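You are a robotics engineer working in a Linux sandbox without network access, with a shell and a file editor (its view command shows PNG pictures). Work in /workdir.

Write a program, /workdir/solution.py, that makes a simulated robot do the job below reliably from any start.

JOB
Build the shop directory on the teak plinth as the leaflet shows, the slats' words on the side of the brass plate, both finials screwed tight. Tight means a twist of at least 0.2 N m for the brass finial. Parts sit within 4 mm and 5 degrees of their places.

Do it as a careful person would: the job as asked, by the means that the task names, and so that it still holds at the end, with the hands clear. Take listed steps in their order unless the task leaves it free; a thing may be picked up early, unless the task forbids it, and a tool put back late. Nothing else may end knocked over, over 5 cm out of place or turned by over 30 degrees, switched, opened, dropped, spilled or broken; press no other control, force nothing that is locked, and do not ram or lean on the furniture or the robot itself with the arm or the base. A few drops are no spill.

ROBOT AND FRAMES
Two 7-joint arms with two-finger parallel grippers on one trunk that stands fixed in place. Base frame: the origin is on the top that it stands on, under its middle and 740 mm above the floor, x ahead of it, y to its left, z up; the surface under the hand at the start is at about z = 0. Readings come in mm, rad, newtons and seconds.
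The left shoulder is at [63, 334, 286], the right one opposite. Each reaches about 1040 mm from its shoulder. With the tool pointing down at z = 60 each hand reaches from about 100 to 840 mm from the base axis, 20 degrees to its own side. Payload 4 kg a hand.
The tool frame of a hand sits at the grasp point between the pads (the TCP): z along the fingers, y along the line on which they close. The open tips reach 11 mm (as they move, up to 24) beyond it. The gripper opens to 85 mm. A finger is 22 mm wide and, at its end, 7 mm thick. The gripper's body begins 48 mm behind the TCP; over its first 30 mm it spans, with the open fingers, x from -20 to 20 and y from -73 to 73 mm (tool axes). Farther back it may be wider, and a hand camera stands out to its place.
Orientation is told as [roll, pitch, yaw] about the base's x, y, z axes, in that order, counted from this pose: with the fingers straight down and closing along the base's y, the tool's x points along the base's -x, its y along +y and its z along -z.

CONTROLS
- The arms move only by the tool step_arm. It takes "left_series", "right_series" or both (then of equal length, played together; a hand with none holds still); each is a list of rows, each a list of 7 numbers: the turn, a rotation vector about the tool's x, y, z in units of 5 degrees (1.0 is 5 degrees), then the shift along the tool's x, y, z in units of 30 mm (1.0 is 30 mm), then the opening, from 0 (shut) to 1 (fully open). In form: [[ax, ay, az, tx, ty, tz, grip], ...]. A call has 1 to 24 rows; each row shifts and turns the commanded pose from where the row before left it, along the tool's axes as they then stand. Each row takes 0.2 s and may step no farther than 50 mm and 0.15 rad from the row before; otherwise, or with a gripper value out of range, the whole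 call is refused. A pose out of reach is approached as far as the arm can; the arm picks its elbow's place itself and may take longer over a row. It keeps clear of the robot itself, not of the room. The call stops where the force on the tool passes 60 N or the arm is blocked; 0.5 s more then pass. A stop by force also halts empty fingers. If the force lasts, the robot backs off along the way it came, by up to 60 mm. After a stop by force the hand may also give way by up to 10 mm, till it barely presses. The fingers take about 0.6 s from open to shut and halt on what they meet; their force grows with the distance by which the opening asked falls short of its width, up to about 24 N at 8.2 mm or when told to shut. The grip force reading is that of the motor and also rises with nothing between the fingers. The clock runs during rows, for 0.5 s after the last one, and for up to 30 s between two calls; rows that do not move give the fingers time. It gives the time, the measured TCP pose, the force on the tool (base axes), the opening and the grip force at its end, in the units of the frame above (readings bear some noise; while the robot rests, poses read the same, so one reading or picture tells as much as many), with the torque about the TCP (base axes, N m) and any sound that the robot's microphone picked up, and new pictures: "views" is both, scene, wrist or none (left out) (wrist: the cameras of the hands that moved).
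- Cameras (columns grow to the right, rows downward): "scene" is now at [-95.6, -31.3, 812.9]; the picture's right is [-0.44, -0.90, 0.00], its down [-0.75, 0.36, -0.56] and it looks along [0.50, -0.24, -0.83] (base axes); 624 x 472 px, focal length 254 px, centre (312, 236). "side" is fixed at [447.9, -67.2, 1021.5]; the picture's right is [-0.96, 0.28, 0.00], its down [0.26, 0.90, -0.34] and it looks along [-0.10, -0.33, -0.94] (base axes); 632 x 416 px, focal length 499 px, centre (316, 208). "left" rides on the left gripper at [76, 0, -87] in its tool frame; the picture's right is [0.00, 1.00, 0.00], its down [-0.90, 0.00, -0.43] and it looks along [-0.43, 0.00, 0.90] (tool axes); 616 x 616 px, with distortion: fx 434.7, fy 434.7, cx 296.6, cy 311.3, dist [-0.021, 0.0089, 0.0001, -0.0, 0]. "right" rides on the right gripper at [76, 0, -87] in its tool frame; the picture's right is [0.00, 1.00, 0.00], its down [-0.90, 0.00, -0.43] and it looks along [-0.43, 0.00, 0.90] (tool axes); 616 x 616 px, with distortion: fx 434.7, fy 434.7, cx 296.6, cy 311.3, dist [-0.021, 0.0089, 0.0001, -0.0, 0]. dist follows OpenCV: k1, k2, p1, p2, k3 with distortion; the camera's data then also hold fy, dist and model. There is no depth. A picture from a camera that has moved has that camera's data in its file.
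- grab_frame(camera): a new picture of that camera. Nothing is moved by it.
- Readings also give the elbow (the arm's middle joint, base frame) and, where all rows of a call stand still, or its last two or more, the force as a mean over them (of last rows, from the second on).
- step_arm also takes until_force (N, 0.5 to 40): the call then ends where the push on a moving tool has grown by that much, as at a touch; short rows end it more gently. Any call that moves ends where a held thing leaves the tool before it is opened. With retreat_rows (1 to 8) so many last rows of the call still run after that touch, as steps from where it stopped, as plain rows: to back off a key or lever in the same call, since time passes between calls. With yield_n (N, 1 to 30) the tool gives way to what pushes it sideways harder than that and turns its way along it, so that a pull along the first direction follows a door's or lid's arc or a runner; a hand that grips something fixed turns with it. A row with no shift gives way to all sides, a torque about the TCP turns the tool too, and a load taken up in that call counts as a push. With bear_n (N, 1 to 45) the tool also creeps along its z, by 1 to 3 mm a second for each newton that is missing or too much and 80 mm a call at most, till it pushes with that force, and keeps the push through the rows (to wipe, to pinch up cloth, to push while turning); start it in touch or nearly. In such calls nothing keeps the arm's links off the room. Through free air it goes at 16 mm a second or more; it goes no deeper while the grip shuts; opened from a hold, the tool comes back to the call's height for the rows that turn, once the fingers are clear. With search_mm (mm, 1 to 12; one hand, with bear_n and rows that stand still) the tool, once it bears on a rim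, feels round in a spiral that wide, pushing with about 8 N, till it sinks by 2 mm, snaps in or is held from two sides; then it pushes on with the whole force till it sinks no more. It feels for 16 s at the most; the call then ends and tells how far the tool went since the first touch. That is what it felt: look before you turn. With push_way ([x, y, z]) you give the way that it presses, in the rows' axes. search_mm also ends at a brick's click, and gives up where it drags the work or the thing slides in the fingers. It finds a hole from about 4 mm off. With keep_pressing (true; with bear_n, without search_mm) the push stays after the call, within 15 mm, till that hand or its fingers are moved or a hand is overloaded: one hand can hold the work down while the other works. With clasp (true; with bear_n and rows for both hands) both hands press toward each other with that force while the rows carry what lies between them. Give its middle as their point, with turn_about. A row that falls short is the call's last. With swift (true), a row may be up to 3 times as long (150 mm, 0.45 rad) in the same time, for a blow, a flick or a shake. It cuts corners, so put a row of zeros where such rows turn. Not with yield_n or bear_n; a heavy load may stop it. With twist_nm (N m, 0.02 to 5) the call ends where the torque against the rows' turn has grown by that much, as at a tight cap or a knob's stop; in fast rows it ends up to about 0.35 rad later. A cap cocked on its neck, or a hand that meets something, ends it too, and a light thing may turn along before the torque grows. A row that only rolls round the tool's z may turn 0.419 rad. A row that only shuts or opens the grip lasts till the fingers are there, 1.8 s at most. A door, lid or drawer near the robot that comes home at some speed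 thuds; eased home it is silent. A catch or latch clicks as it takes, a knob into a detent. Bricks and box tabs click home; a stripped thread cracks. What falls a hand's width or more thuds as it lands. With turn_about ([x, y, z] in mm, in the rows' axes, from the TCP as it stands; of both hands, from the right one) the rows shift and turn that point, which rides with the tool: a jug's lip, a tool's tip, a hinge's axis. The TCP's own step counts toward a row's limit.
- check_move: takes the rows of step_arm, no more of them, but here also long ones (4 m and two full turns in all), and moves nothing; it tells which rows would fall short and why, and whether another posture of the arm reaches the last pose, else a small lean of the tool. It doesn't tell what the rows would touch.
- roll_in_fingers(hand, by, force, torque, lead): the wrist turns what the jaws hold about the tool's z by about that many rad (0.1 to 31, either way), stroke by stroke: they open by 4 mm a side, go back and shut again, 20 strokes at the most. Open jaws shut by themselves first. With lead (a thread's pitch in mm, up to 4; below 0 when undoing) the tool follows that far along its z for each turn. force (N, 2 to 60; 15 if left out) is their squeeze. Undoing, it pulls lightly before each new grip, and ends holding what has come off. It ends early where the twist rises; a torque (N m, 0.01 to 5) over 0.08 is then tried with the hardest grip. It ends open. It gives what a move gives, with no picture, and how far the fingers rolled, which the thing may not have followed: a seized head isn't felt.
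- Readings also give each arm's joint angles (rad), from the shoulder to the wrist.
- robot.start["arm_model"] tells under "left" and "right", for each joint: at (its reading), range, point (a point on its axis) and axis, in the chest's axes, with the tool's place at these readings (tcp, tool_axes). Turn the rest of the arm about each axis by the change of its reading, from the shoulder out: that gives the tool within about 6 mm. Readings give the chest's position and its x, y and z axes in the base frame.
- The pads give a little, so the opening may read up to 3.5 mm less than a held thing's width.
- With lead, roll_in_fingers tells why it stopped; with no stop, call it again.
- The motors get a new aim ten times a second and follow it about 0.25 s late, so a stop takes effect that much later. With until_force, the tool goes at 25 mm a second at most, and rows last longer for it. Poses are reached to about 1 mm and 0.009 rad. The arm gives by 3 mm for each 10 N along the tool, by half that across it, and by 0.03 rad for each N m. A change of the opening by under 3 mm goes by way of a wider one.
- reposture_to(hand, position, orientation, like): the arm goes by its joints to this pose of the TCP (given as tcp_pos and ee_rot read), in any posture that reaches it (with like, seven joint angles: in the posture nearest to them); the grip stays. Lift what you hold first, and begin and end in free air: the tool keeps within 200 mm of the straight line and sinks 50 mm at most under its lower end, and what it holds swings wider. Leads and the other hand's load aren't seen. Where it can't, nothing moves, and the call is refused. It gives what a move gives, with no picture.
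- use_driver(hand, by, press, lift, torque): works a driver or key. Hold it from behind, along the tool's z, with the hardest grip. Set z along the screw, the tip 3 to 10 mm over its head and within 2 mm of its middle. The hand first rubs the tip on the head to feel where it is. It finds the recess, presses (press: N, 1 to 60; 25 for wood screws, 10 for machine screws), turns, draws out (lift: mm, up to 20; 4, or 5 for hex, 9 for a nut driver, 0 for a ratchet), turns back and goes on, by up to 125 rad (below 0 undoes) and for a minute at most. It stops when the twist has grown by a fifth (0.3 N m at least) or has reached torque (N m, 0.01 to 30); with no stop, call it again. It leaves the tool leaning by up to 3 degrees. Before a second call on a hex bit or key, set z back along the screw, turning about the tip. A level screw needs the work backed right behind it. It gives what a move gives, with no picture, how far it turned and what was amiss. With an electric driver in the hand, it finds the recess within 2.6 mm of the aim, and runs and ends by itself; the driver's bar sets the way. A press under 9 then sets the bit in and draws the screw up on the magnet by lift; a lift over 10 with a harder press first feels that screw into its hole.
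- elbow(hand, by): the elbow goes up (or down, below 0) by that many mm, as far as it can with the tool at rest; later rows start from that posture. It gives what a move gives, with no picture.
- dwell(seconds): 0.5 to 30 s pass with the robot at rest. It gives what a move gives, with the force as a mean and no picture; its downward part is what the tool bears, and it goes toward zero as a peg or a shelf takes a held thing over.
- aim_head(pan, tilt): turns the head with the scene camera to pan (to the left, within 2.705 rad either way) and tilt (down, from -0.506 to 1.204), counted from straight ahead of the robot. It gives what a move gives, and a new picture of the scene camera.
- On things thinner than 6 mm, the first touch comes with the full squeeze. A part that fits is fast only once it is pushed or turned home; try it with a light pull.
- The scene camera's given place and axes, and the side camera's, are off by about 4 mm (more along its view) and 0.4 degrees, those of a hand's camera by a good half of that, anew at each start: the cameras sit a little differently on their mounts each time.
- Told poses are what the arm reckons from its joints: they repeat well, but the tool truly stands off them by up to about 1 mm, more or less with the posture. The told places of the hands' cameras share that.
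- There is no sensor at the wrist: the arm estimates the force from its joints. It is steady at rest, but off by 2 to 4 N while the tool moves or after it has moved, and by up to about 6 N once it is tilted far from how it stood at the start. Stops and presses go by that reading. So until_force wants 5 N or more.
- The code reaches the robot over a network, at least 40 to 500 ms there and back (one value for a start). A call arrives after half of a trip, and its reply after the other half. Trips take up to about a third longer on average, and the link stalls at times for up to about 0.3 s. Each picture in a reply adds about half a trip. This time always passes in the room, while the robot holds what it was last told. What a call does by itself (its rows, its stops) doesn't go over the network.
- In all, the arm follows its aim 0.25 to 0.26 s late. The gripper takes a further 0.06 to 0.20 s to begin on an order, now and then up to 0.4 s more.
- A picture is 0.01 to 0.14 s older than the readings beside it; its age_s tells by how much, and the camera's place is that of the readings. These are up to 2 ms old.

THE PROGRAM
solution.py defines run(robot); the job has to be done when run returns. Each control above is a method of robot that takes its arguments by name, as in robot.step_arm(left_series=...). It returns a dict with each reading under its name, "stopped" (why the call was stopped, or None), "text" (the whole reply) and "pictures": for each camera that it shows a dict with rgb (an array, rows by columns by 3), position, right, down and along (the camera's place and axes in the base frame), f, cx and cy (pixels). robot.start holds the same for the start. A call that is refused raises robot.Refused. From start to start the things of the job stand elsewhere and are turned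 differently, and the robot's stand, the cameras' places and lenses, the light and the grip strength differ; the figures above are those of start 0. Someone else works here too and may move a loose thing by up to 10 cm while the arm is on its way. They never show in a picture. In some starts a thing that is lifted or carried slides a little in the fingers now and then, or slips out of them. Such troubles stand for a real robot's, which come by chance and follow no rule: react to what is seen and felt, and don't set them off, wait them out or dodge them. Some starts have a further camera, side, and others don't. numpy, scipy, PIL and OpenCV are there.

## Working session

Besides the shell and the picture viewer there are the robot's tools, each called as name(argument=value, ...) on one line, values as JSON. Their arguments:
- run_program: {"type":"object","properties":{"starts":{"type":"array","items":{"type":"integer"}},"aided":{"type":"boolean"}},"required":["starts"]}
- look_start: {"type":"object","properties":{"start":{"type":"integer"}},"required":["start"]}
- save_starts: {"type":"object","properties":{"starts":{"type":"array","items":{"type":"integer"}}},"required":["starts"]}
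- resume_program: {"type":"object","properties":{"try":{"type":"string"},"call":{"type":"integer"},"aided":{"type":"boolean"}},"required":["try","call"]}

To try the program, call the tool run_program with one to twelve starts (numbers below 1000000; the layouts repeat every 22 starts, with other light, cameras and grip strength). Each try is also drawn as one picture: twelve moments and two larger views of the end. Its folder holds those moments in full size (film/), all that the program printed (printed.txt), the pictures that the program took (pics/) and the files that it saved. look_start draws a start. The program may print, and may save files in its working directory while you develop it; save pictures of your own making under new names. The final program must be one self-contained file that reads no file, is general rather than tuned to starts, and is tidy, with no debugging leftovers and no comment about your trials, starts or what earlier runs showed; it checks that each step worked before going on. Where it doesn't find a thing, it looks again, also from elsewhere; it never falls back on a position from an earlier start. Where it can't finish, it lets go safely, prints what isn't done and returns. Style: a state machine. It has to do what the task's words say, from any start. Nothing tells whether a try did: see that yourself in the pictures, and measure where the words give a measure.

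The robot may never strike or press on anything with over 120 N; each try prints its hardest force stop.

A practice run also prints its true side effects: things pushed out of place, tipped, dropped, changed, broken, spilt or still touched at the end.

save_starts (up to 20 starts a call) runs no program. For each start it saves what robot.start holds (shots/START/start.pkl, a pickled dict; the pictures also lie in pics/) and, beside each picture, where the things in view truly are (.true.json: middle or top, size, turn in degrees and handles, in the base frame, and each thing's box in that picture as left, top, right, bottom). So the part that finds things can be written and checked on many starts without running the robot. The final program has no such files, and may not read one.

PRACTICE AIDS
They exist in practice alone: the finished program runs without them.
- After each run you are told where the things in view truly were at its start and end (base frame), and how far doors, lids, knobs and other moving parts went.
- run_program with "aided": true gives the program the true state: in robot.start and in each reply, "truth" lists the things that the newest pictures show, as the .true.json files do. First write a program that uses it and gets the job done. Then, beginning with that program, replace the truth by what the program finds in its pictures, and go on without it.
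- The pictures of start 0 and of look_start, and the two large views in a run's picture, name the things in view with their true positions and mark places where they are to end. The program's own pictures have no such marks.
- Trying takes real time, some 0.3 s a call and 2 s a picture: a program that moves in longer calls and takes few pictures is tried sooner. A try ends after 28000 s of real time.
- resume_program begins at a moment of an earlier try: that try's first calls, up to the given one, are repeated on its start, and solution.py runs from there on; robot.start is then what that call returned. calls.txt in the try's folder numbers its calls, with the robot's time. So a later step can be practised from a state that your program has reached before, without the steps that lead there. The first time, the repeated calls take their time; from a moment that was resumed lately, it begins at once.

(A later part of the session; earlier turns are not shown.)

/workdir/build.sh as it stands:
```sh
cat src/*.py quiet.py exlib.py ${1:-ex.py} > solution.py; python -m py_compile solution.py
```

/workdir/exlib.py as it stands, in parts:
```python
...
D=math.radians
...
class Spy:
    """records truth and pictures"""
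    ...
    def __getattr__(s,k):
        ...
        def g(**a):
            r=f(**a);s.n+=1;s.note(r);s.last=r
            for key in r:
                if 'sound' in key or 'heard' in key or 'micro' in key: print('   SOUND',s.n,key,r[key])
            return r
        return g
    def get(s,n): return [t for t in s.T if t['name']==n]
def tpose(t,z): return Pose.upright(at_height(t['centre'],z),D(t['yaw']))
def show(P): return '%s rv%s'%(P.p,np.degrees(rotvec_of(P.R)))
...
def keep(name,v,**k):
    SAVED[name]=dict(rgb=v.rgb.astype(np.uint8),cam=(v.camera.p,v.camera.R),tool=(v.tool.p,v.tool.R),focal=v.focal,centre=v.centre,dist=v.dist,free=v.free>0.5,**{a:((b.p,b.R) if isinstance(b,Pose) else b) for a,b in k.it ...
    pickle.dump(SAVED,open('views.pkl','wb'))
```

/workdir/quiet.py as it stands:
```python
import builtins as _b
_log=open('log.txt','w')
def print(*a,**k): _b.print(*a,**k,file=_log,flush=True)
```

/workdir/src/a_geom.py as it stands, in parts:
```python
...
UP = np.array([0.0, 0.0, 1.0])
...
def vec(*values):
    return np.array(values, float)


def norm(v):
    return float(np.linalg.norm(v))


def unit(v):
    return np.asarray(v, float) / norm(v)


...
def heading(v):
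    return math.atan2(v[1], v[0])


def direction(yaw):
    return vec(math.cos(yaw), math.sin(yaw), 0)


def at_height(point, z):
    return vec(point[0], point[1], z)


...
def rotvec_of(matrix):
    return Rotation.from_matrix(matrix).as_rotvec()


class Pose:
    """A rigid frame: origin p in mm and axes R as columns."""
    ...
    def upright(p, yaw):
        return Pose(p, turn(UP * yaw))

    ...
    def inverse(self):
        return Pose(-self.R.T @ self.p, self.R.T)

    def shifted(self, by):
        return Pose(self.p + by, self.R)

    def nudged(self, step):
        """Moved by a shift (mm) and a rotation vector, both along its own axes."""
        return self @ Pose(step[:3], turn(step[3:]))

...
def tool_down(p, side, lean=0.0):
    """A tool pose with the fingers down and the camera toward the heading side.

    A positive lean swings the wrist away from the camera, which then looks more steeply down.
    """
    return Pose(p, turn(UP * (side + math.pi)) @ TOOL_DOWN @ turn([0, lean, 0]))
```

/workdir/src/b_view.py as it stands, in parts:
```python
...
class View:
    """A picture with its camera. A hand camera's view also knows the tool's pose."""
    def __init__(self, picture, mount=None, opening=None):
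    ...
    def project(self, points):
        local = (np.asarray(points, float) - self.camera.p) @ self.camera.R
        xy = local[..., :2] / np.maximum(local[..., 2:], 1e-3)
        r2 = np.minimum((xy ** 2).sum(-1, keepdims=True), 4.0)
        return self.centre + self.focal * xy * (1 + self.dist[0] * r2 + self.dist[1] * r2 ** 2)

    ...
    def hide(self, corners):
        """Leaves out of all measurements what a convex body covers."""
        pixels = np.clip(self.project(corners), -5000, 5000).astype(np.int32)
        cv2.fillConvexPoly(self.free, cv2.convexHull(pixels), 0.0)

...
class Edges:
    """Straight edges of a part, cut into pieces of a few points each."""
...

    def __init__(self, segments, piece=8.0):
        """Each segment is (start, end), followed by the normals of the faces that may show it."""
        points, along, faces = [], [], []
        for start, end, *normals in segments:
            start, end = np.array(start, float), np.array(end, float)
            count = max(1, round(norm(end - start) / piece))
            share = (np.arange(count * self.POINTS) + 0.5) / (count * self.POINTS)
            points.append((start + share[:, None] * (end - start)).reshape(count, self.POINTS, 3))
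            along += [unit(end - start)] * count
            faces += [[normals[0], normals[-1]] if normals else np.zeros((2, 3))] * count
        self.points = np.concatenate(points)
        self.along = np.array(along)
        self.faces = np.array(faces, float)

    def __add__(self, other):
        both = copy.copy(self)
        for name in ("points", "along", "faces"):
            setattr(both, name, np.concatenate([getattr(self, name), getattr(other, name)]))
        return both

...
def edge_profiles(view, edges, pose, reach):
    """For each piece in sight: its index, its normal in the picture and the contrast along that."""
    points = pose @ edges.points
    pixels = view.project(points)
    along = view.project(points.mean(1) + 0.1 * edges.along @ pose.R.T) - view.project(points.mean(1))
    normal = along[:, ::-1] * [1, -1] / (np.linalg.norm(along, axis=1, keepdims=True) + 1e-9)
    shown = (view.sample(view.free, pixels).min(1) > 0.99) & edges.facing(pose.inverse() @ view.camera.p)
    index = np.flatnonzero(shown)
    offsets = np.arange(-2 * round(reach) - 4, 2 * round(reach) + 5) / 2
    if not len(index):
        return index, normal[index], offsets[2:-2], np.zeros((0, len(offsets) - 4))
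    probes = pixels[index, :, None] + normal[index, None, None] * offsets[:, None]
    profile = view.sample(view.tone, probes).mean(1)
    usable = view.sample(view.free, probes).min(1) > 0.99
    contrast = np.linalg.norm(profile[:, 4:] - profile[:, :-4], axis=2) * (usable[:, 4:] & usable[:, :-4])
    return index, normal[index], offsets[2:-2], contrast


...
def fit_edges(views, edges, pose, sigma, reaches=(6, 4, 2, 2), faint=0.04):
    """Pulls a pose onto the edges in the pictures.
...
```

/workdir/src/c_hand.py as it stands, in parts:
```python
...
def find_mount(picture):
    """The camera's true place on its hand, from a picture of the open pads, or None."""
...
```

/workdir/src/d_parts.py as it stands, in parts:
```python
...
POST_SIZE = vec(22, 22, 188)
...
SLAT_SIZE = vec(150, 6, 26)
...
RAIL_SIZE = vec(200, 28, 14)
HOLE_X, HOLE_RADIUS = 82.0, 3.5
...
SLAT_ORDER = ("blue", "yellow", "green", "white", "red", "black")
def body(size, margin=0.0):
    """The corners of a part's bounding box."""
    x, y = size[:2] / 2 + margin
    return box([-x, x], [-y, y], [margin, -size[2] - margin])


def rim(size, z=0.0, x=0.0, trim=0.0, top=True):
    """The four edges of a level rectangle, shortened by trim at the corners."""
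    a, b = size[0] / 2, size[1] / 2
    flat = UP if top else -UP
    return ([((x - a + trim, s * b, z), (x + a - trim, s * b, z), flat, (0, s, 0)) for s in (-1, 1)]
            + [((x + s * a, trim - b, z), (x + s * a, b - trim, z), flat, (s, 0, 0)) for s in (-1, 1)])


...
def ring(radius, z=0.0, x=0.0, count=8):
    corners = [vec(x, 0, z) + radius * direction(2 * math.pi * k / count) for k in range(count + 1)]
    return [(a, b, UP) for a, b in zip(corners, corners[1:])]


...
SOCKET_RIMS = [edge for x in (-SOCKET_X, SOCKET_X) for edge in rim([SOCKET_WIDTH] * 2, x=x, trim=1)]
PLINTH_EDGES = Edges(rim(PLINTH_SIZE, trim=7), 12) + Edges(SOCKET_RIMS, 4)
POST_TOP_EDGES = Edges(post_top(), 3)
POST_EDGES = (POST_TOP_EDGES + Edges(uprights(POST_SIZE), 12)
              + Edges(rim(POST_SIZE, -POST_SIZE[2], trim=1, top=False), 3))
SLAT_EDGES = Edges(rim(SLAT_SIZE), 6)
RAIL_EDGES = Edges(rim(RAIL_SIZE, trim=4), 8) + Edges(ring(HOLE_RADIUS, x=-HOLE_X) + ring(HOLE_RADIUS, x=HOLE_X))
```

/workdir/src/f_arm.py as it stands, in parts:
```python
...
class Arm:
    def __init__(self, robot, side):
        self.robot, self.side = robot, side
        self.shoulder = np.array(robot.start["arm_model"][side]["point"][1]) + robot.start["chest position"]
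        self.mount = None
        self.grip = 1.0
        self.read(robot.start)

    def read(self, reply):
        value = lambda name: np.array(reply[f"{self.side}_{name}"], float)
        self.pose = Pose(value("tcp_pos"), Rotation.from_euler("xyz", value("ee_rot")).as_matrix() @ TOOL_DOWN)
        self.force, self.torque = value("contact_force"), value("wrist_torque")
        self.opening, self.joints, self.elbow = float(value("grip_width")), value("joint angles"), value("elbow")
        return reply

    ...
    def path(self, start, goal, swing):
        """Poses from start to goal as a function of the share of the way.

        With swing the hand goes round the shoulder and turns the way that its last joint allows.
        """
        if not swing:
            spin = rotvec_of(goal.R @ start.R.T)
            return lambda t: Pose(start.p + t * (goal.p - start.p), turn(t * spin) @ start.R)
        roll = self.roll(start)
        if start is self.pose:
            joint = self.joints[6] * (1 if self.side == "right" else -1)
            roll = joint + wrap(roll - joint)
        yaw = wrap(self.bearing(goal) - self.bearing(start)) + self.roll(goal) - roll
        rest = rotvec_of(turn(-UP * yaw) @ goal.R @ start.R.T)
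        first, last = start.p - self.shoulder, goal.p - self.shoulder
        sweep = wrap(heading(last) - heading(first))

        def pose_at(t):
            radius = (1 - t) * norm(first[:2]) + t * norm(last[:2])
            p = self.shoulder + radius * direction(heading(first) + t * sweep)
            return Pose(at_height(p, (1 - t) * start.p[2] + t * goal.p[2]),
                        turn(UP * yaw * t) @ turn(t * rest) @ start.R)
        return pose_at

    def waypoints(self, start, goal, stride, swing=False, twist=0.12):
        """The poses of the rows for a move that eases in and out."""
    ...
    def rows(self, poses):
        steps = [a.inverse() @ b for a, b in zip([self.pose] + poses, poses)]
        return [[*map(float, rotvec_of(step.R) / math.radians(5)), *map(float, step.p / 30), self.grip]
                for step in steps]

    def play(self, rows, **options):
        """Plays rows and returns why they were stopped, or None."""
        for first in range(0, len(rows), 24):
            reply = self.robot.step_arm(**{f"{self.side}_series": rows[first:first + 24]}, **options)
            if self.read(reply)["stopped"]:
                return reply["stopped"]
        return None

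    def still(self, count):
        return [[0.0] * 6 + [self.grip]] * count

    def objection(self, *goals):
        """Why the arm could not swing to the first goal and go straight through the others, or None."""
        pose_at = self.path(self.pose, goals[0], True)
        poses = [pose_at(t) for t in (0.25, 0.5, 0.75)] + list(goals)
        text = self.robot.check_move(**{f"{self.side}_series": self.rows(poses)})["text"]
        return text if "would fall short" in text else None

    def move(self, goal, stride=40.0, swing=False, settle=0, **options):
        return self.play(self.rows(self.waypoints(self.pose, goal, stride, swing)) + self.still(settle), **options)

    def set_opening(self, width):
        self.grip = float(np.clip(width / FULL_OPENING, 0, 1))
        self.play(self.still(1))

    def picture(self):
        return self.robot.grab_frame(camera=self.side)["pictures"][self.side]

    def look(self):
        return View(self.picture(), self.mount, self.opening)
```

```bash
cd /workdir && cat $(ls -d runs/* | tail -1)/log.txt
```

```text
still [ 0.23 -0.19 -0.1   0.06  0.    0.11]
still [ 0.23 -0.19 -0.1   0.06  0.    0.11]
still [ 0.23 -0.19 -0.1   0.06  0.    0.11]
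0.3 mean [-0.04 -0.11 -0.05  0.06  0.    0.11] sd [0.28 0.23 0.14 0.   0.   0.  ]
[[ 0.22 -0.14  0.09  0.06  0.    0.11]
 [ 0.13 -0.07  0.01  0.06  0.    0.11]
 [-0.47  0.25 -0.21  0.06  0.    0.11]
 [-0.23 -0.3   0.01  0.06  0.    0.11]
 [-0.42 -0.56 -0.37  0.06  0.    0.11]]
1 mean [-0.1  -0.35  0.09  0.06  0.    0.11] sd [0.32 0.28 0.3  0.   0.   0.  ]
[[-0.35 -0.69 -0.21  0.06  0.    0.11]
 [-0.29 -0.41  0.62  0.06  0.    0.11]
 [ 0.4  -0.27  0.37  0.06  0.    0.11]
 [ 0.15 -0.54 -0.34  0.06  0.    0.11]
 [-0.21 -0.74  0.26  0.06  0.    0.11]]
3 mean [-0.1  -0.01 -0.17  0.02  0.    0.1 ] sd [0.38 0.3  0.19 0.04 0.   0.04]
[[ 0.06 -0.16  0.07  0.06  0.    0.11]
 [ 0.42 -0.3  -0.09  0.06  0.    0.11]
 [ 0.45  0.21 -0.24  0.    0.    0.  ]
 [-0.   -0.26  0.13 -0.    0.    0.11]
 [ 0.27 -0.14  0.04 -0.    0.    0.11]]
20 mean [-0.36  0.15 -0.22 -0.05  0.06  0.08] sd [0.28 0.28 0.24 0.09 0.06 0.05]
[[ 0.12  0.41 -0.23  0.11  0.    0.11]
 [-0.57 -0.19 -0.16 -0.    0.    0.11]
 [-0.31 -0.42 -0.28 -0.    0.    0.11]
 [-0.62  0.55 -0.5   0.11 -0.   -0.  ]
 [-0.26  0.03 -0.39 -0.17  0.11  0.11]]
still [-0.88  0.31 -0.35 -0.06  0.11  0.11]
still [-0.88  0.31 -0.35 -0.06  0.11  0.11]
still [-0.88  0.31 -0.35 -0.06  0.11  0.11]
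from above [-0.53  0.03 -0.15 -0.16  0.11  0.11] [0.25 0.18 0.25 0.04 0.   0.  ]
creep x [-0.2   0.43 -0.38 -0.06  0.11  0.11]
creep x [-0.26 -0.43 -0.27 -0.06  0.11  0.11]
creep x [-0.21 -0.21 -0.37 -0.06  0.11  0.11]
creep x [-0.08 -0.06 -0.27 -0.06  0.11  0.11]
creep x [ 0.18  0.11 -0.27 -0.06  0.11  0.11]
creep x [-1.11 -0.51 -0.37 -0.06  0.11  0.11]
creep x [-0.84 -0.34 -0.37 -0.06  0.11  0.11]
creep x [-0.71 -0.19 -0.37 -0.06  0.11  0.11]
creep x [-0.58 -0.03 -0.37 -0.06  0.11  0.11]
creep x [-0.46  0.12 -0.37 -0.06  0.11  0.11]
{'stopped': None, 'text': "time_s: 93.2\nleft_tcp_pos: [457.2, -53.1, 369.2]\nleft_ee_rot: [-0.002, 0.0, 0.002]\nleft_contact_force: [1.6, -0.7, -0.6]\nleft_wrist_torque: [0.08, 0.42, 0.18]\nleft_grip_width: 85.2\nleft_grip_force: 0.0\nleft_joint angles: [0.695, 0.618, -0.173, 0.805, 0.101, 1.724, 2.32]\nleft_elbow: [250.1, 179.2, 630.0]\nright_tcp_pos: [401.8, -449.5, 297.8]\nright_ee_rot: [-0.002, 0.002, 0.871]\nright_contact_force: [-0.3, 0.2, -0.4]\nright_wrist_torque: [-0.02, -0.09, -0.05]\nright_grip_width: 85.2\nright_grip_force: 0.1\nright_joint angles: [-0.138, 0.145, 0.236, 1.735, -0.033, 1.265, -1.89]\nright_elbow: [121.0, -343.8, 702.0]\nright joints allow a turn about the tool's z of: [1.222, -5.061]\nchest position: [-0.0, -0.2, 285.7]\nchest axes: [[1.0, 0.0, 0.0], [0.0, 1.0, 0.0], [0.0, 0.0, 1.0]]\nhead pan, tilt: [-0.452, 0.981]", 'time_s': 93.2, 'left_tcp_pos': [457.2, -53.1, 369.2], 'left_ee_rot': [-0.002, 0.0, 0.002], 'left_contact_force': [1.6, -0.7, -0.6], 'left_wrist_torque': [0.08, 0.42, 0.18], 'left_grip_width': 85.2, 'left_grip_force': 0.0, 'left_joint angles': [0.695, 0.618, -0.173, 0.805, 0.101, 1.724, 2.32], 'left_elbow': [250.1, 179.2, 630.0], 'right_tcp_pos': [401.8, -449.5, 297.8], 'right_ee_rot': [-0.002, 0.002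, 0.871], 'right_contact_force': [-0.3, 0.2, -0.4], 'right_wrist_torque': [-0.02, -0.09, -0.05], 'right_grip_width': 85.2, 'right_grip_force': 0.1, 'right_joint angles': [-0.138, 0.145, 0.236, 1.735, -0.033, 1.265, -1.89], 'right_elbow': [121.0, -343.8, 702.0], "right joints allow a turn about the tool's z of": [1.222, -5.061], 'chest position': [-0.0, -0.2, 285.7], 'chest axes': [[1.0, 0.0, 0.0], [0.0, 1.0, 0.0], [0.0, 0.0, 1.0]], 'head pan, tilt': [-0.452, 0.981]}
```

```bash
cd /workdir
python - <<'E'
s=open('/workdir/src/b_view.py').read()
s=s.replace('''    def __init__(self, segments, piece=8.0):
        """Each segment is (start, end), followed by the normals of the faces that may show it."""''','''    def __init__(self, segments, piece=8.0, dark=0):
        """Each segment is (start, end), followed by the normals of the faces that may show it.

        With dark = 1 the picture is known to get darker along the last normal, with -1 lighter.
        """''')
s=s.replace('''        self.faces = np.array(faces, float)
''','''        self.faces = np.array(faces, float)
        self.darker = dark * self.faces[:, 1]
''')
s=s.replace('("points", "along", "faces")','("points", "along", "faces", "darker")')
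s=s.replace('''    along = view.project(points.mean(1) + 0.1 * edges.along @ pose.R.T) - view.project(points.mean(1))
''','''    along, darker = (view.project(points.mean(1) + 0.1 * way @ pose.R.T) - view.project(points.mean(1))
                     for way in (edges.along, edges.darker))
''')
s=s.replace('''    contrast = np.linalg.norm(profile[:, 4:] - profile[:, :-4], axis=2) * (usable[:, 4:] & usable[:, :-4])
''','''    step = profile[:, 4:] - profile[:, :-4]
    right_way = np.sign((darker * normal).sum(1))[index, None] * step.sum(2) <= 0
    contrast = np.linalg.norm(step, axis=2) * (usable[:, 4:] & usable[:, :-4] & right_way)
''')
open('/workdir/src/b_view.py','w').write(s)
s=open('/workdir/src/d_parts.py').read()
s=s.replace('''    return [(a, b, UP) for a, b in zip(corners, corners[1:])]''','''    return [(a, b, UP, unit((a + b) / 2 - vec(x, 0, z))) for a, b in zip(corners, corners[1:])]''')
s=s.replace("Edges(SOCKET_RIMS, 4)","Edges(SOCKET_RIMS, 4, dark=-1)")
s=s.replace("trim=1, top=False), 3))","trim=1, top=False), 3, dark=1))")
s=s.replace("RAIL_EDGES = Edges(rim(RAIL_SIZE, trim=4), 8) + Edges(ring(HOLE_RADIUS, x=-HOLE_X) + ring(HOLE_RADIUS, x=HOLE_X))",
"RAIL_EDGES = (Edges(rim(RAIL_SIZE, trim=4), 8)\n              + Edges(ring(HOLE_RADIUS, x=-HOLE_X) + ring(HOLE_RADIUS, x=HOLE_X), dark=-1))")
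open('/workdir/src/d_parts.py','w').write(s)
s=open('/workdir/src/f_arm.py').read()
s=s.replace('''        self.read(robot.start)

''','''        self.read(robot.start)
        self.aim = self.pose

''')
s=s.replace("if start is self.pose:","if start is self.aim:")
s=s.replace("zip([self.pose] + poses, poses)","zip([self.aim] + poses, poses)")
s=s.replace("pose_at = self.path(self.pose, goals[0], True)","pose_at = self.path(self.aim, goals[0], True)")
s=s.replace('''    def move(self, goal, stride=40.0, swing=False, settle=0, **options):
        return self.play(self.rows(self.waypoints(self.pose, goal, stride, swing)) + self.still(settle), **options)
''','''    def follow(self, poses, settle=0, **options):
        """Goes through the poses and returns why it was stopped, or None."""
        stopped = self.play(self.rows(poses) + self.still(settle), **options)
        self.aim = self.pose if stopped else poses[-1]
        return stopped

    def push(self, goal, stride=4.0, settle=1, **options):
        """A slow straight move that may end in touch with something."""
        return self.follow(self.waypoints(self.aim, goal, stride, twist=0.03), settle, **options)

    def move(self, goal, stride=40.0, swing=False, settle=0):
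        """A move through free air."""
        stopped = self.follow(self.waypoints(self.aim, goal, stride, swing), settle)
        miss = self.aim.inverse() @ self.pose
        if settle:
            self.aim = self.aim.nudged((1.0 if norm(miss.p) > 1.5 else 0.3) * np.r_[miss.p, rotvec_of(miss.R)])
        return stopped
''')
open('/workdir/src/f_arm.py','w').write(s)
E
cat > ex.py <<'E'
def run(robot):
    robot=Spy(robot)
    R=Arm(robot,'right')
    def st(tag,goal=None):
        e='' if goal is None else 'err '+show(goal.inverse()@R.pose)
        print('  ',robot.n,tag,R.pose.p,'F',R.force,'T',R.torque,'w',R.opening,e)
    R.move(R.aim.shifted(UP*(400-R.aim.p[2])))
    pl=tpose(robot.get('teak plinth')[0],39);u=pl.R[:,0]
    R.move(tool_down(at_height(pl.p,250)+30*u,pl.yaw),swing=True,settle=1)
    pic=R.picture();R.mount=find_mount(pic);v=View(pic,R.mount,R.opening)
    pl,s=fit_edges([v],PLINTH_EDGES,pl,[2,2,0.5,0,0,.02]);print('plinth',show(pl),s)
    posts=sorted((tpose(t,194) for t in robot.get('grooved post')),key=lambda p:norm(p.p-pl.p))
    for k,(post,sx) in enumerate(zip(posts,(-1,1))):
        side=post.yaw-D(90)
        R.move(R.aim.shifted(UP*(300-R.aim.p[2])))
        R.move(tool_down(at_height(post.p,255),side),swing=True,settle=1)
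        v=R.look();post,s=fit_edges([v],POST_TOP_EDGES,post,[2,2,1,0,0,.03],(8,6,4,2,2));print('post',show(post),s)
        g=tool_down(at_height(post.p,180),post.yaw-D(90))
        R.set_opening(45);R.move(g,stride=20,settle=1)
        R.set_opening(0);st('shut',g)
        held=R.pose.inverse()@post
        R.move(R.aim.shifted(UP*55),stride=10)
        def seat(): return pl@Pose.upright((sx*79,0,188),0 if sx<0 else math.pi)
        g=seat().nudged(vec(0,9,4,0,0,0))@held.inverse()
        R.move(g.shifted(UP*18),swing=True,stride=25,settle=1);R.move(g,settle=1);st('over',g)
        def measure(tag):
            nonlocal held,pl
            v=R.look();keep(tag,v,post=v.tool@held,pl=pl)
            P,s=fit_edges([v],POST_EDGES,v.tool@held,[0.3,2,2,0.03,0.004,0.004],(10,6,3,2,2))
            held=v.tool.inverse()@P
            v.hide(P@body(POST_SIZE,1))
            pl,s2=fit_edges([v],PLINTH_EDGES,pl,[2,2,0.5,0,0,.02])
            print(tag,'held',show(held),round(s,2),'pl',show(pl),round(s2,2),'foot',seat().inverse()@(P@vec(0,0,-188))+[0,0,188])
        measure('hover%d'%k)
        for ax in (0,1):
            out=[]
            for o in (0,0.7,-0.7,1.2,-1.2,1.7,-1.7,2.5,-2.5):
                d=np.zeros(6);d[ax]=o;d[2]=3
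                g=seat().nudged(d)@held.inverse();R.move(g,settle=1)
                real=(seat().inverse()@(R.pose@held@vec(0,0,-188)))[:2]
                R.push(g.shifted(-UP*7.5),stride=3,settle=1)
                print('   try',ax,o,real,'short',round(R.pose.p[2]-R.aim.p[2],1),R.force)
                R.push(g.shifted(UP*1))
            g=seat().nudged(vec(0,9,4,0,0,0))@held.inverse();R.move(g,settle=1);measure('again%d%d'%(k,ax))
        g=seat().shifted(UP*3)@held.inverse();R.move(g,settle=1)
        R.push(g.shifted(-UP*8))
        if R.pose.p[2]-R.aim.p[2]>1.5: print('MISSED');return
        r=R.push(g.shifted(-UP*38),until_force=12);st('home')
        R.set_opening(45)
        R.move(R.aim.shifted(UP*75),stride=20,settle=1);R.set_opening(86)
        v=R.look();P,s=fit_edges([v],POST_TOP_EDGES,seat().shifted(-UP*30),[2,2,1,0,0,.03],(8,6,4,2,2));print('seated',show(pl.inverse()@P),s)
E
sh build.sh
```

```text
(no output)
```

run_program(starts=[0], aided=true)

```text
start 0: the program ran to its end; ended at 228 s after 154 calls; force stops 0; side effects: none; picture: runs/011_start0/film.png
truly, at the start (base frame, mm): teak plinth middle [333.0, -377.0, 20.0], turned -39.0 degrees; top rail middle [400.0, -630.0, 7.0], turned -25.0 degrees; grooved post middle [605.0, -411.0, 112.0], turned -43.0 degrees; grooved post middle [664.0, -465.0, 112.0], turned -43.0 degrees; name slat middle [112.0, -148.0, 21.0], turned -43.0 degrees; name slat middle [55.0, -210.0, 21.0], turned -43.0 degrees; name slat middle [198.0, -56.0, 21.0], turned -43.0 degrees; name slat middle [141.0, -117.0, 21.0], turned -43.0 degrees; name slat middle [83.0, -179.0, 21.0], turned -43.0 degrees; name slat middle [169.0, -87.0, 21.0], turned -43.0 degrees; brass finial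 middle [483.0, -588.0, 12.0], turned -13.0 degrees; brass finial middle [639.0, -593.0, 12.0], turned -47.0 degrees; directory leaflet middle [648.0, -187.0, 133.0], turned -43.0 degrees; post holder middle [634.0, -438.0, 16.0], turned -43.0 degrees
truly, at the end (base frame, mm): teak plinth middle [333.0, -377.0, 20.0], turned -39.0 degrees; top rail middle [400.0, -630.0, 7.0], turned -25.0 degrees; grooved post middle [352.0, -267.0, 11.0], turned 137.0 degrees; grooved post middle [395.0, -427.0, 115.0], turned 141.0 degrees; name slat middle [112.0, -148.0, 21.0], turned -43.0 degrees; name slat middle [55.0, -210.0, 21.0], turned -43.0 degrees; name slat middle [198.0, -56.0, 21.0], turned -43.0 degrees; name slat middle [141.0, -117.0, 21.0], turned -43.0 degrees; name slat middle [83.0, -179.0, 21.0], turned -43.0 degrees; name slat middle [169.0, -87.0, 21.0], turned -43.0 degrees; brass finial middle [483.0, -588.0, 12.0], turned -13.0 degrees; brass finial middle [639.0, -593.0, 12.0], turned -47.0 degrees; post holder middle [634.0, -438.0, 16.0], turned -43.0 degrees; directory leaflet middle [648.0, -187.0, 133.0], turned -43.0 degrees
```

```bash
cd /workdir && cat $(ls -d runs/* | tail -1)/log.txt
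```

```text
plinth [ 333.46 -376.54   38.74] rv[  0.    0.  -39.2] 0.9583333333333334
post [ 605.35 -410.54  193.81] rv[  0.     0.   -42.55] 0.8125
   9 shut [ 605.4 -411.1  180.4] F [-0.9  1.2 -0.1] T [-0.21 -0.11  0.05] w 22.1 err [ 0.38 -0.42 -0.4 ] rv[ 0.    0.11 -0.05]
   12 over [ 279.1 -319.9  216.6] F [ 0.3 -0.1 -0.9] T [ 0.11  0.02 -0.16] w 0.0 err [-0.92 -0.66  0.73] rv[-0.    0.06  0.14]
hover0 held [ -0.9    0.31 -13.47] rv[-126.48  126.4    -1.55] 0.33 pl [ 334.13 -375.89   38.25] rv[  0.     0.   -39.35] 0.96 foot [ 0.59 13.99  3.42]
   try 0 0 [0.65 0.92] short 0.1 [ 0.5  0.1 -1. ]
   try 0 0.7 [0.75 0.81] short 0.3 [-0.3  0.2  0. ]
   try 0 -0.7 [-0.46 -0.03] short 0.6 [-0.2  0.6 -0.7]
   try 0 1.2 [ 1.9  -1.32] short -0.3 [ 0.8 -1.3 -0.1]
   try 0 -1.2 [-1.23 -0.66] short -0.0 [-0.5  0.5  1.1]
   try 0 1.7 [1.54 0.16] short -0.5 [ 0.6 -0.3 -0.9]
   try 0 -1.7 [-1.66  0.58] short -0.0 [ 1.   0.  -0.3]
   try 0 2.5 [ 2.76 -1.17] short -0.1 [-0.4  0.6 -1. ]
   try 0 -2.5 [-2.83 -1.07] short -0.0 [ 1.5  0.8 -0.4]
again00 held [ -1.57   0.19 -13.45] rv[-125.74  125.71   -2.73] 0.3 pl [ 334.2  -376.28   38.4 ] rv[  0.     0.   -39.32] 0.9 foot [ 0.25 14.45  3.8 ]
   try 1 0 [0.7  1.11] short 0.2 [ 0.2 -1.  -0.6]
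   try 1 0.7 [-0.68  1.49] short 0.3 [ 0.4 -0.6 -1.2]
   try 1 -0.7 [ 0.3  -1.53] short 0.1 [ 0.5  0.9 -1.6]
   try 1 1.2 [-0.63  0.55] short -0.2 [ 0.2  0.6 -0.2]
   try 1 -1.2 [ 0.04 -2.  ] short -0.0 [-0.6 -0.4 -0.4]
   try 1 1.7 [0.71 1.13] short -0.3 [-0.1  0.3 -0.2]
   try 1 -1.7 [-0.59 -1.36] short -0.0 [-0.5  0.3 -0.8]
   try 1 2.5 [-0.3  3.8] short 0.1 [ 1.3  0.6 -0.5]
   try 1 -2.5 [ 0.26 -2.39] short -0.1 [ 1.2 -0.3 -1.3]
again01 held [ -2.54   0.15 -13.59] rv[-124.5   124.5    -5.13] 0.23 pl [ 334.41 -376.01   38.47] rv[  0.    0.  -39.3] 0.94 foot [ 0.16 17.35  3.73]
   74 home [ 270.9 -329.1  178.6] F [ 1.1 -0.8  0.6] T [ 0.16  0.23 -0.01] w 0.0 
seated [-79.18   1.3  157.68] rv[0.   0.   0.24] 0.53125
post [ 663.9  -464.61  193.6 ] rv[  0.     0.   -42.51] 0.96875
   84 shut [ 664.2 -465.2  180.7] F [ 0.2  1.3 -0.9] T [-0.21  0.04 -0.08] w 22.1 err [ 0.23 -0.62 -0.7 ] rv[-0.    0.11  0.1 ]
   88 over [ 389.4 -432.8  216.6] F [ 0.3 -0.1 -2.9] T [-0.03  0.12 -0.11] w 22.1 err [-0.34  0.15  0.98] rv[-0.29  0.06  0.2 ]
hover1 held [ -0.54   0.25 -13.13] rv[ 127.15 -127.41   -0.08] 0.89 pl [ 333.67 -377.02   38.52] rv[  0.     0.   -39.26] 0.95 foot [-0.38  7.7   3.1 ]
   try 0 0 [-0.55  0.67] short -0.2 [-0.5 -0.1 -2.7]
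   try 0 0.7 [0.26 0.88] short 0.5 [ 0.8  1.  -3.7]
   try 0 -0.7 [-0.81  0.14] short -0.5 [-0.8 -0.3 -2.7]
   try 0 1.2 [0.81 0.68] short 0.1 [ 1.2 -0.3 -3.4]
   try 0 -1.2 [-0.41 -0.11] short -0.4 [-2.1  1.3 -2.3]
   try 0 1.7 [ 1.32 -0.03] short 0.0 [ 1.1 -0.2 -2.7]
   try 0 -1.7 [-1.18 -0.02] short 4.8 [-1.   0.7  7.7]
   try 0 2.5 [ 2.76 -0.22] short 4.6 [-0.7 -0.8  8.3]
   try 0 -2.5 [-2.62  0.04] short -0.3 [-0.6  0.8 -4.4]
again10 held [ -1.4    0.44 -12.1 ] rv[-126.95  127.26    0.76] 0.91 pl [ 333.68 -377.1    38.53] rv[  0.     0.   -39.24] 0.96 foot [1.46 9.42 2.58]
   try 1 0 [0.71 0.76] short -0.1 [ 1.   0.7 -3.1]
   try 1 0.7 [-0.08  0.77] short -0.2 [ 0.2  0.8 -2.8]
   try 1 -0.7 [-0.35 -1.42] short -0.4 [ 0.7  1.4 -2.5]
   try 1 1.2 [0.13 0.87] short -0.2 [-0.3  0.  -3.9]
   try 1 -1.2 [-0.31 -1.43] short -0.2 [ 0.5  0.2 -2.9]
   try 1 1.7 [-0.22  1.62] short 3.3 [1.  0.2 5.6]
   try 1 -1.7 [ 0.64 -1.69] short -0.4 [-0.4 -0.6 -1.7]
   try 1 2.5 [0.83 2.34] short 3.3 [0.8 1.5 6.2]
   try 1 -2.5 [ 0.26 -2.65] short -0.6 [ 0.1  0.5 -2.4]
again11 held [ -0.8    0.44 -12.27] rv[-126.56  126.81   -0.27] 0.93 pl [ 333.67 -377.22   38.64] rv[  0.     0.   -39.25] 0.99 foot [-0.12 11.29  3.71]
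   150 home [ 395.6 -426.2  183.4] F [-3.1  0.   7.6] T [0.18 0.21 0.05] w 22.1 
seated [ 79.04   0.33 157.93] rv[  -0.     -0.   -179.83] 0.96875
```

```bash
cd /workdir; sed -n 1,16p runs/011_start0/calls.txt | cut -c1-260; ls runs/011_start0/film | head -20
```

```text
1 1.6 s step_arm
2 6.9 s step_arm
3 7.0 s grab_frame
4 8.7 s step_arm
5 12.7 s step_arm
6 12.7 s grab_frame
7 13.9 s step_arm
8 15.9 s step_arm
9 17.6 s step_arm
10 19.7 s step_arm
11 23.1 s step_arm
12 24.2 s step_arm
13 24.3 s grab_frame
14 25.3 s step_arm
15 27.0 s step_arm
16 28.8 s step_arm
00_0s.png
01_20s.png
02_38s.png
03_50s.png
04_67s.png
05_85s.png
06_103s.png
07_123s.png
08_150s.png
09_168s.png
10_196s.png
11_228s.png
```

View /workdir/runs/011_start0/film.png

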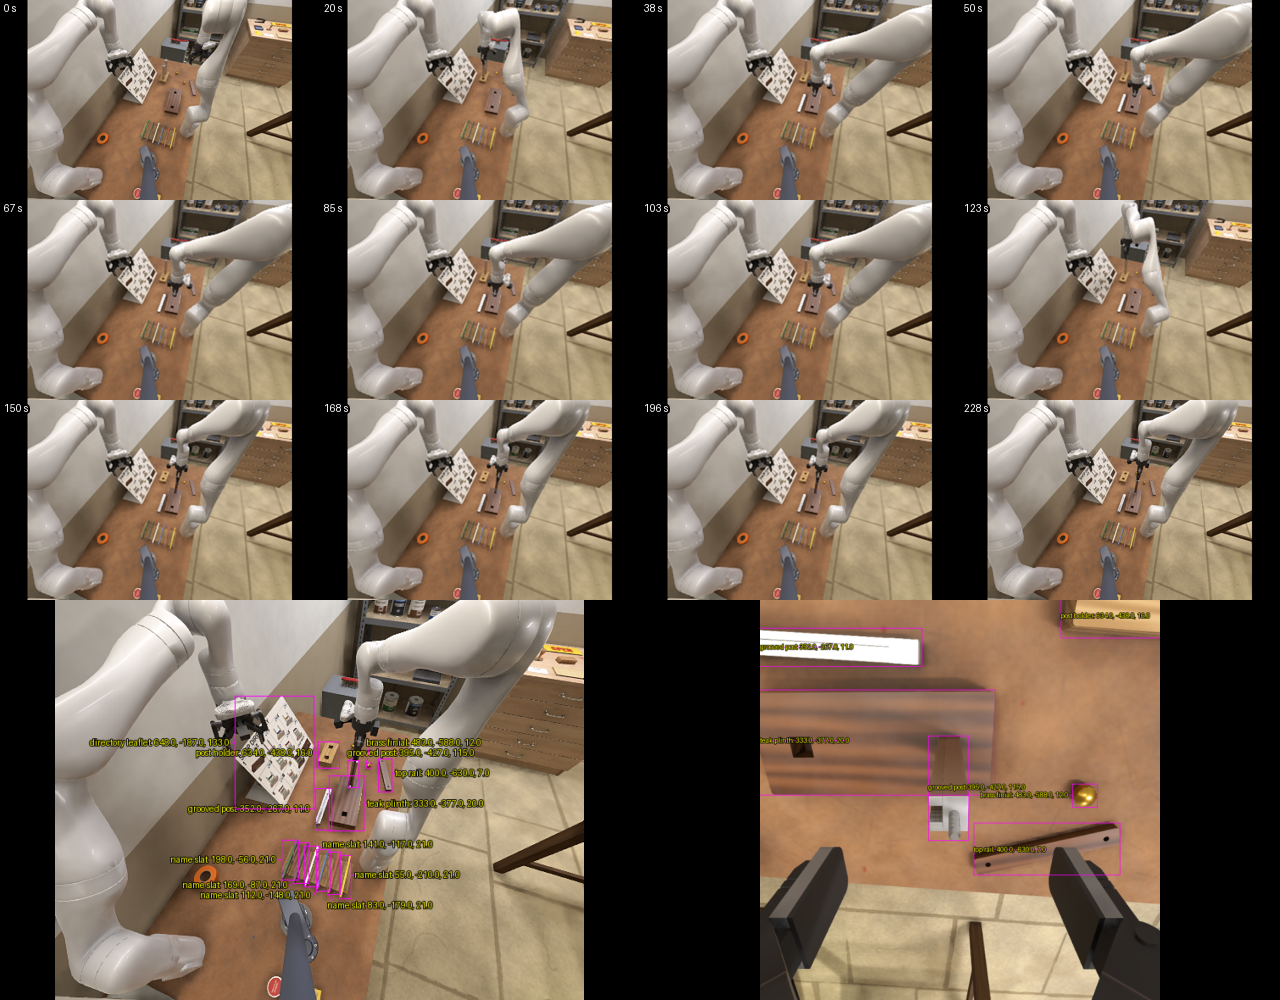

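```bash
cd /workdir
cat > ex.py <<'E'
def run(robot):
    robot=Spy(robot)
    R=Arm(robot,'right');L=Arm(robot,'left')
    def st(tag,a=R):
        print('  ',robot.n,tag,a.pose.p,'short',(a.pose.p-a.aim.p),'F',a.force,'w',a.opening)
    def up(a,z,**k): a.move(a.aim.shifted(UP*(z-a.aim.p[2])),**k)
    up(R,400)
    pl=tpose(robot.get('teak plinth')[0],39);u=pl.R[:,0]
    R.move(tool_down(at_height(pl.p,250)+30*u,pl.yaw),swing=True,settle=1)
    pic=R.picture();R.mount=find_mount(pic);v=View(pic,R.mount,R.opening)
    pl,s=fit_edges([v],PLINTH_EDGES,pl,[2,2,0.5,0,0,.02]);print('plinth',show(pl),s)
    posts=sorted((tpose(t,194) for t in robot.get('grooved post')),key=lambda p:norm(p.p-pl.p))
    for k,(post,sx) in enumerate(zip(posts,(-1,1))):
        side=post.yaw-D(90)
        up(R,300)
        R.move(tool_down(at_height(post.p,255),side),swing=True,settle=1)
        v=R.look();post,s=fit_edges([v],POST_TOP_EDGES,post,[2,2,1,0,0,.03],(8,6,4,2,2));print('post',show(post),s)
        g=tool_down(at_height(post.p,180),post.yaw-D(90))
        R.set_opening(45);R.move(g,stride=20,settle=1)
        R.set_opening(0)
        held=R.pose.inverse()@post
        R.move(R.aim.shifted(UP*55),stride=10)
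        def seat(): return pl@Pose.upright((sx*79,0,188),0 if sx<0 else math.pi)
        g=seat().nudged(vec(0,9,4,0,0,0))@held.inverse()
        R.move(g.shifted(UP*18),swing=True,stride=25,settle=1);R.move(g,settle=1);st('over')
        if R.opening<10: print('LOST');return
        for att in range(4):
            v=R.look()
            P,s=fit_edges([v],POST_EDGES,v.tool@held,[0.3,2,2,0.03,0.004,0.004],(10,6,3,2,2))
            held=v.tool.inverse()@P
            v.hide(P@body(POST_SIZE,1))
            pl,s2=fit_edges([v],PLINTH_EDGES,pl,[2,2,0.5,0,0,.02])
            print('held',show(held),round(s,2),'pl',show(pl),round(s2,2))
            h=seat().nudged(vec(0,-0.5,3,0,0,0))@held.inverse();R.move(h,settle=1)
            R.push(h.shifted(-UP*8));st('in')
            if R.pose.p[2]-R.aim.p[2]<1.5: break
            R.push(h);R.move(seat().nudged(vec(0,9,4,0,0,0))@held.inverse(),settle=1)
        else: return
        r=R.push(h.shifted(-UP*38),until_force=12);st('home')
        R.set_opening(45)
        R.move(R.aim.shifted(UP*75),stride=20,settle=1);R.set_opening(86)
    up(R,320)
    print('POSTS DONE',robot.n)
    sl=[tpose(t,34) for t in robot.get('name slat')];n=sl[0].R[:,1];sl.sort(key=lambda p:p.p@n)
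    sl=dict(zip('yellow red blue white black green'.split(),sl))
    spot=Pose.upright((330,-150,26),sl['red'].yaw)
    def over_frame(): R.move(tool_down(pl@vec(36,0,225),pl.yaw),swing=True,settle=1)
    def park(): R.move(tool_down(at_height(R.shoulder+520*direction(heading(pl.p-R.shoulder)-D(25)),330),pl.yaw),swing=True)
    tops=[pl@Pose.upright((-79,0,158),0),pl@Pose.upright((79,0,158),math.pi)]
    for k,c in enumerate(SLAT_ORDER):
        s0=sl[c];park()
        off=[o for o in(0,-20,-40,-55) if not L.objection(*[tool_down(s0@vec(o,0,z),s0.yaw) for z in(130,50,10)])]
        print(c,'offsets',off);o=off[0]
        L.set_opening(86)
        if k==0: up(L,330);L.move(tool_down(s0@vec(o,0,290),s0.yaw),swing=True)
        L.move(tool_down(s0@vec(o,0,110),s0.yaw),swing=True,settle=1)
        pic=L.picture()
        if L.mount is None: L.mount=find_mount(pic)
        v=View(pic,L.mount,L.opening);s1,s=fit_edges([v],SLAT_EDGES,s0,[2,1.5,.5,0,0,.02],(5,3,2,2));keep('rack'+c,v,slat=s1);print('slat',show(s0.inverse()@s1),s)
        L.set_opening(24);L.move(tool_down(s1@vec(o,0,10),s1.yaw),stride=20,settle=1);L.set_opening(0);st('lshut',L)
        held=L.pose.inverse()@s1
        up(L,85,stride=10);g=spot@held.inverse()
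        L.move(at:=Pose(at_height(g.p,85),g.R),swing=True,stride=25,settle=1);st('lover',L)
        if L.opening<2: print('LOST');return
        v=L.look();keep('lheld'+c,v,slat=v.tool@held)
        L.move(g.shifted(UP*5),stride=15,settle=1);L.push(g.shifted(-UP*1));st('ldown',L)
        L.set_opening(24);up(L,150,stride=20)
        L.move(tool_down(at_height(sl['green'].p,200)-100*u,s0.yaw),swing=True)
        R.set_opening(86);R.move(tool_down(spot@vec(36,0,300),spot.yaw),swing=True);R.move(tool_down(spot@vec(36,0,110),spot.yaw),settle=1)
        v=R.look();s1,s=fit_edges([v],SLAT_EDGES,spot,[2,2,.5,0,0,.03],(8,5,3,2,2));keep('spot'+c,v,slat=s1);print('spot',show(spot.inverse()@s1),s)
        R.set_opening(24);R.move(tool_down(s1@vec(36,0,10),s1.yaw),stride=20,settle=1);R.set_opening(0);st('rshut')
        held=R.pose.inverse()@s1
        v=R.look();keep('rgrip'+c,v,slat=s1)
        up(R,275,stride=25);over_frame();st('rover')
        if R.opening<2: print('LOST');return
        v=R.look();keep('rheld'+c,v,slat=v.tool@held,pl=pl)
        P,s=fit_edges([v],SLAT_EDGES,v.tool@held,[2,.3,1,0,0.01,0],(8,5,3,2,2));print('held',show(held),show(v.tool.inverse()@P),s);held=v.tool.inverse()@P
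        v.hide(P@body(SLAT_SIZE,1))
        for i in(0,1):
            tops[i],s=fit_edges([v],POST_TOP_EDGES,tops[i],[2,2,0.3,0,0,.02],(8,5,3,2,2));print('top',show(pl.inverse()@tops[i]),s)
        mid=Pose.upright((tops[0].p+tops[1].p)/2,heading(tops[1].p-tops[0].p))
        h=mid.shifted(UP*29)@held.inverse();R.move(h,stride=10,settle=1)
        v=R.look();keep('mouth'+c,v,slat=v.tool@held)
        R.push(h.shifted(-UP*10));st('in')
        v=R.look();keep('in'+c,v,slat=v.tool@held)
        z=max(112,39+26*(k+1)+10-1)
        r=R.push(Pose(at_height(h.p,z),h.R),until_force=10,stride=5);st('down %s'%(r is not None))
        R.set_opening(20);up(R,280,stride=20,settle=1)
        v=R.look();keep('after'+c,v,pl=pl)
        print([ (t['centre'],t['tilt']) for t in robot.last['truth'] if t['name']=='name slat' and norm((np.array(t['centre'])-pl.p)[:2])<60])
    print('SLATS DONE',robot.n)
E
sh build.sh
```

```text
(no output)
```

run_program(starts=[0], aided=true)

```text
start 0: the program ran to its end; ended at 24 s after 12 calls; force stops 0; side effects: none; picture: runs/012_start0/film.png
truly, at the start (base frame, mm): teak plinth middle [333.0, -377.0, 20.0], turned -39.0 degrees; top rail middle [400.0, -630.0, 7.0], turned -25.0 degrees; grooved post middle [605.0, -411.0, 112.0], turned -43.0 degrees; grooved post middle [664.0, -465.0, 112.0], turned -43.0 degrees; name slat middle [112.0, -148.0, 21.0], turned -43.0 degrees; name slat middle [55.0, -210.0, 21.0], turned -43.0 degrees; name slat middle [198.0, -56.0, 21.0], turned -43.0 degrees; name slat middle [141.0, -117.0, 21.0], turned -43.0 degrees; name slat middle [83.0, -179.0, 21.0], turned -43.0 degrees; name slat middle [169.0, -87.0, 21.0], turned -43.0 degrees; brass finial middle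 [483.0, -588.0, 12.0], turned -13.0 degrees; brass finial middle [639.0, -593.0, 12.0], turned -47.0 degrees; directory leaflet middle [648.0, -187.0, 133.0], turned -43.0 degrees; post holder middle [634.0, -438.0, 16.0], turned -43.0 degrees
truly, at the end (base frame, mm): teak plinth middle [333.0, -377.0, 20.0], turned -39.0 degrees; top rail middle [400.0, -630.0, 7.0], turned -25.0 degrees; grooved post middle [440.0, -297.0, 11.0], turned 138.0 degrees; grooved post middle [664.0, -465.0, 112.0], turned -43.0 degrees; name slat middle [112.0, -148.0, 21.0], turned -43.0 degrees; name slat middle [55.0, -210.0, 21.0], turned -43.0 degrees; name slat middle [198.0, -56.0, 21.0], turned -43.0 degrees; name slat middle [141.0, -117.0, 21.0], turned -43.0 degrees; name slat middle [83.0, -179.0, 21.0], turned -43.0 degrees; name slat middle [169.0, -87.0, 21.0], turned -43.0 degrees; brass finial middle [483.0, -588.0, 12.0], turned -13.0 degrees; brass finial middle [639.0, -593.0, 12.0], turned -47.0 degrees; slat holder middle [126.0, -133.0, 9.0], turned -43.0 degrees; directory leaflet middle [648.0, -187.0, 133.0], turned -43.0 degrees; post holder middle [634.0, -438.0, 16.0], turned -43.0 degrees
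```

```bash
cd /workdir && cat $(ls -d runs/* | tail -1)/log.txt
```

```text
plinth [ 333.46 -376.54   38.74] rv[  0.    0.  -39.2] 0.9583333333333334
post [ 605.19 -410.6   194.09] rv[  0.     0.   -42.55] 0.8125
   12 over [ 278.5 -319.9  216.9] short [ 0.17  0.01 -0.1 ] F [ 0.3 -0.4 -0.3] w 0.0
LOST
```

```bash
cd /workdir && python - <<'E'
s=open('exlib.py').read()
s=s.replace("""            for key in r:
                if 'sound' in key or 'heard' in key or 'micro' in key: print('   SOUND',s.n,key,r[key])
""","""            if k!='check_move':
                for line in r['text'].split('\\n'):
                    if not line.startswith(('time_s','left_','right_','left joints','right joints','chest','head','stopped in row')) and k!='grab_frame': print('   TEXT',s.n,line[:200])
                if r['stopped'] and 'as much as was asked' not in r['stopped']: print('   STOP',s.n,r['stopped'][:200],r['right_tcp_pos'],r['left_tcp_pos'])
""")
open('exlib.py','w').write(s)
E
sh build.sh
```

```text
(no output)
```

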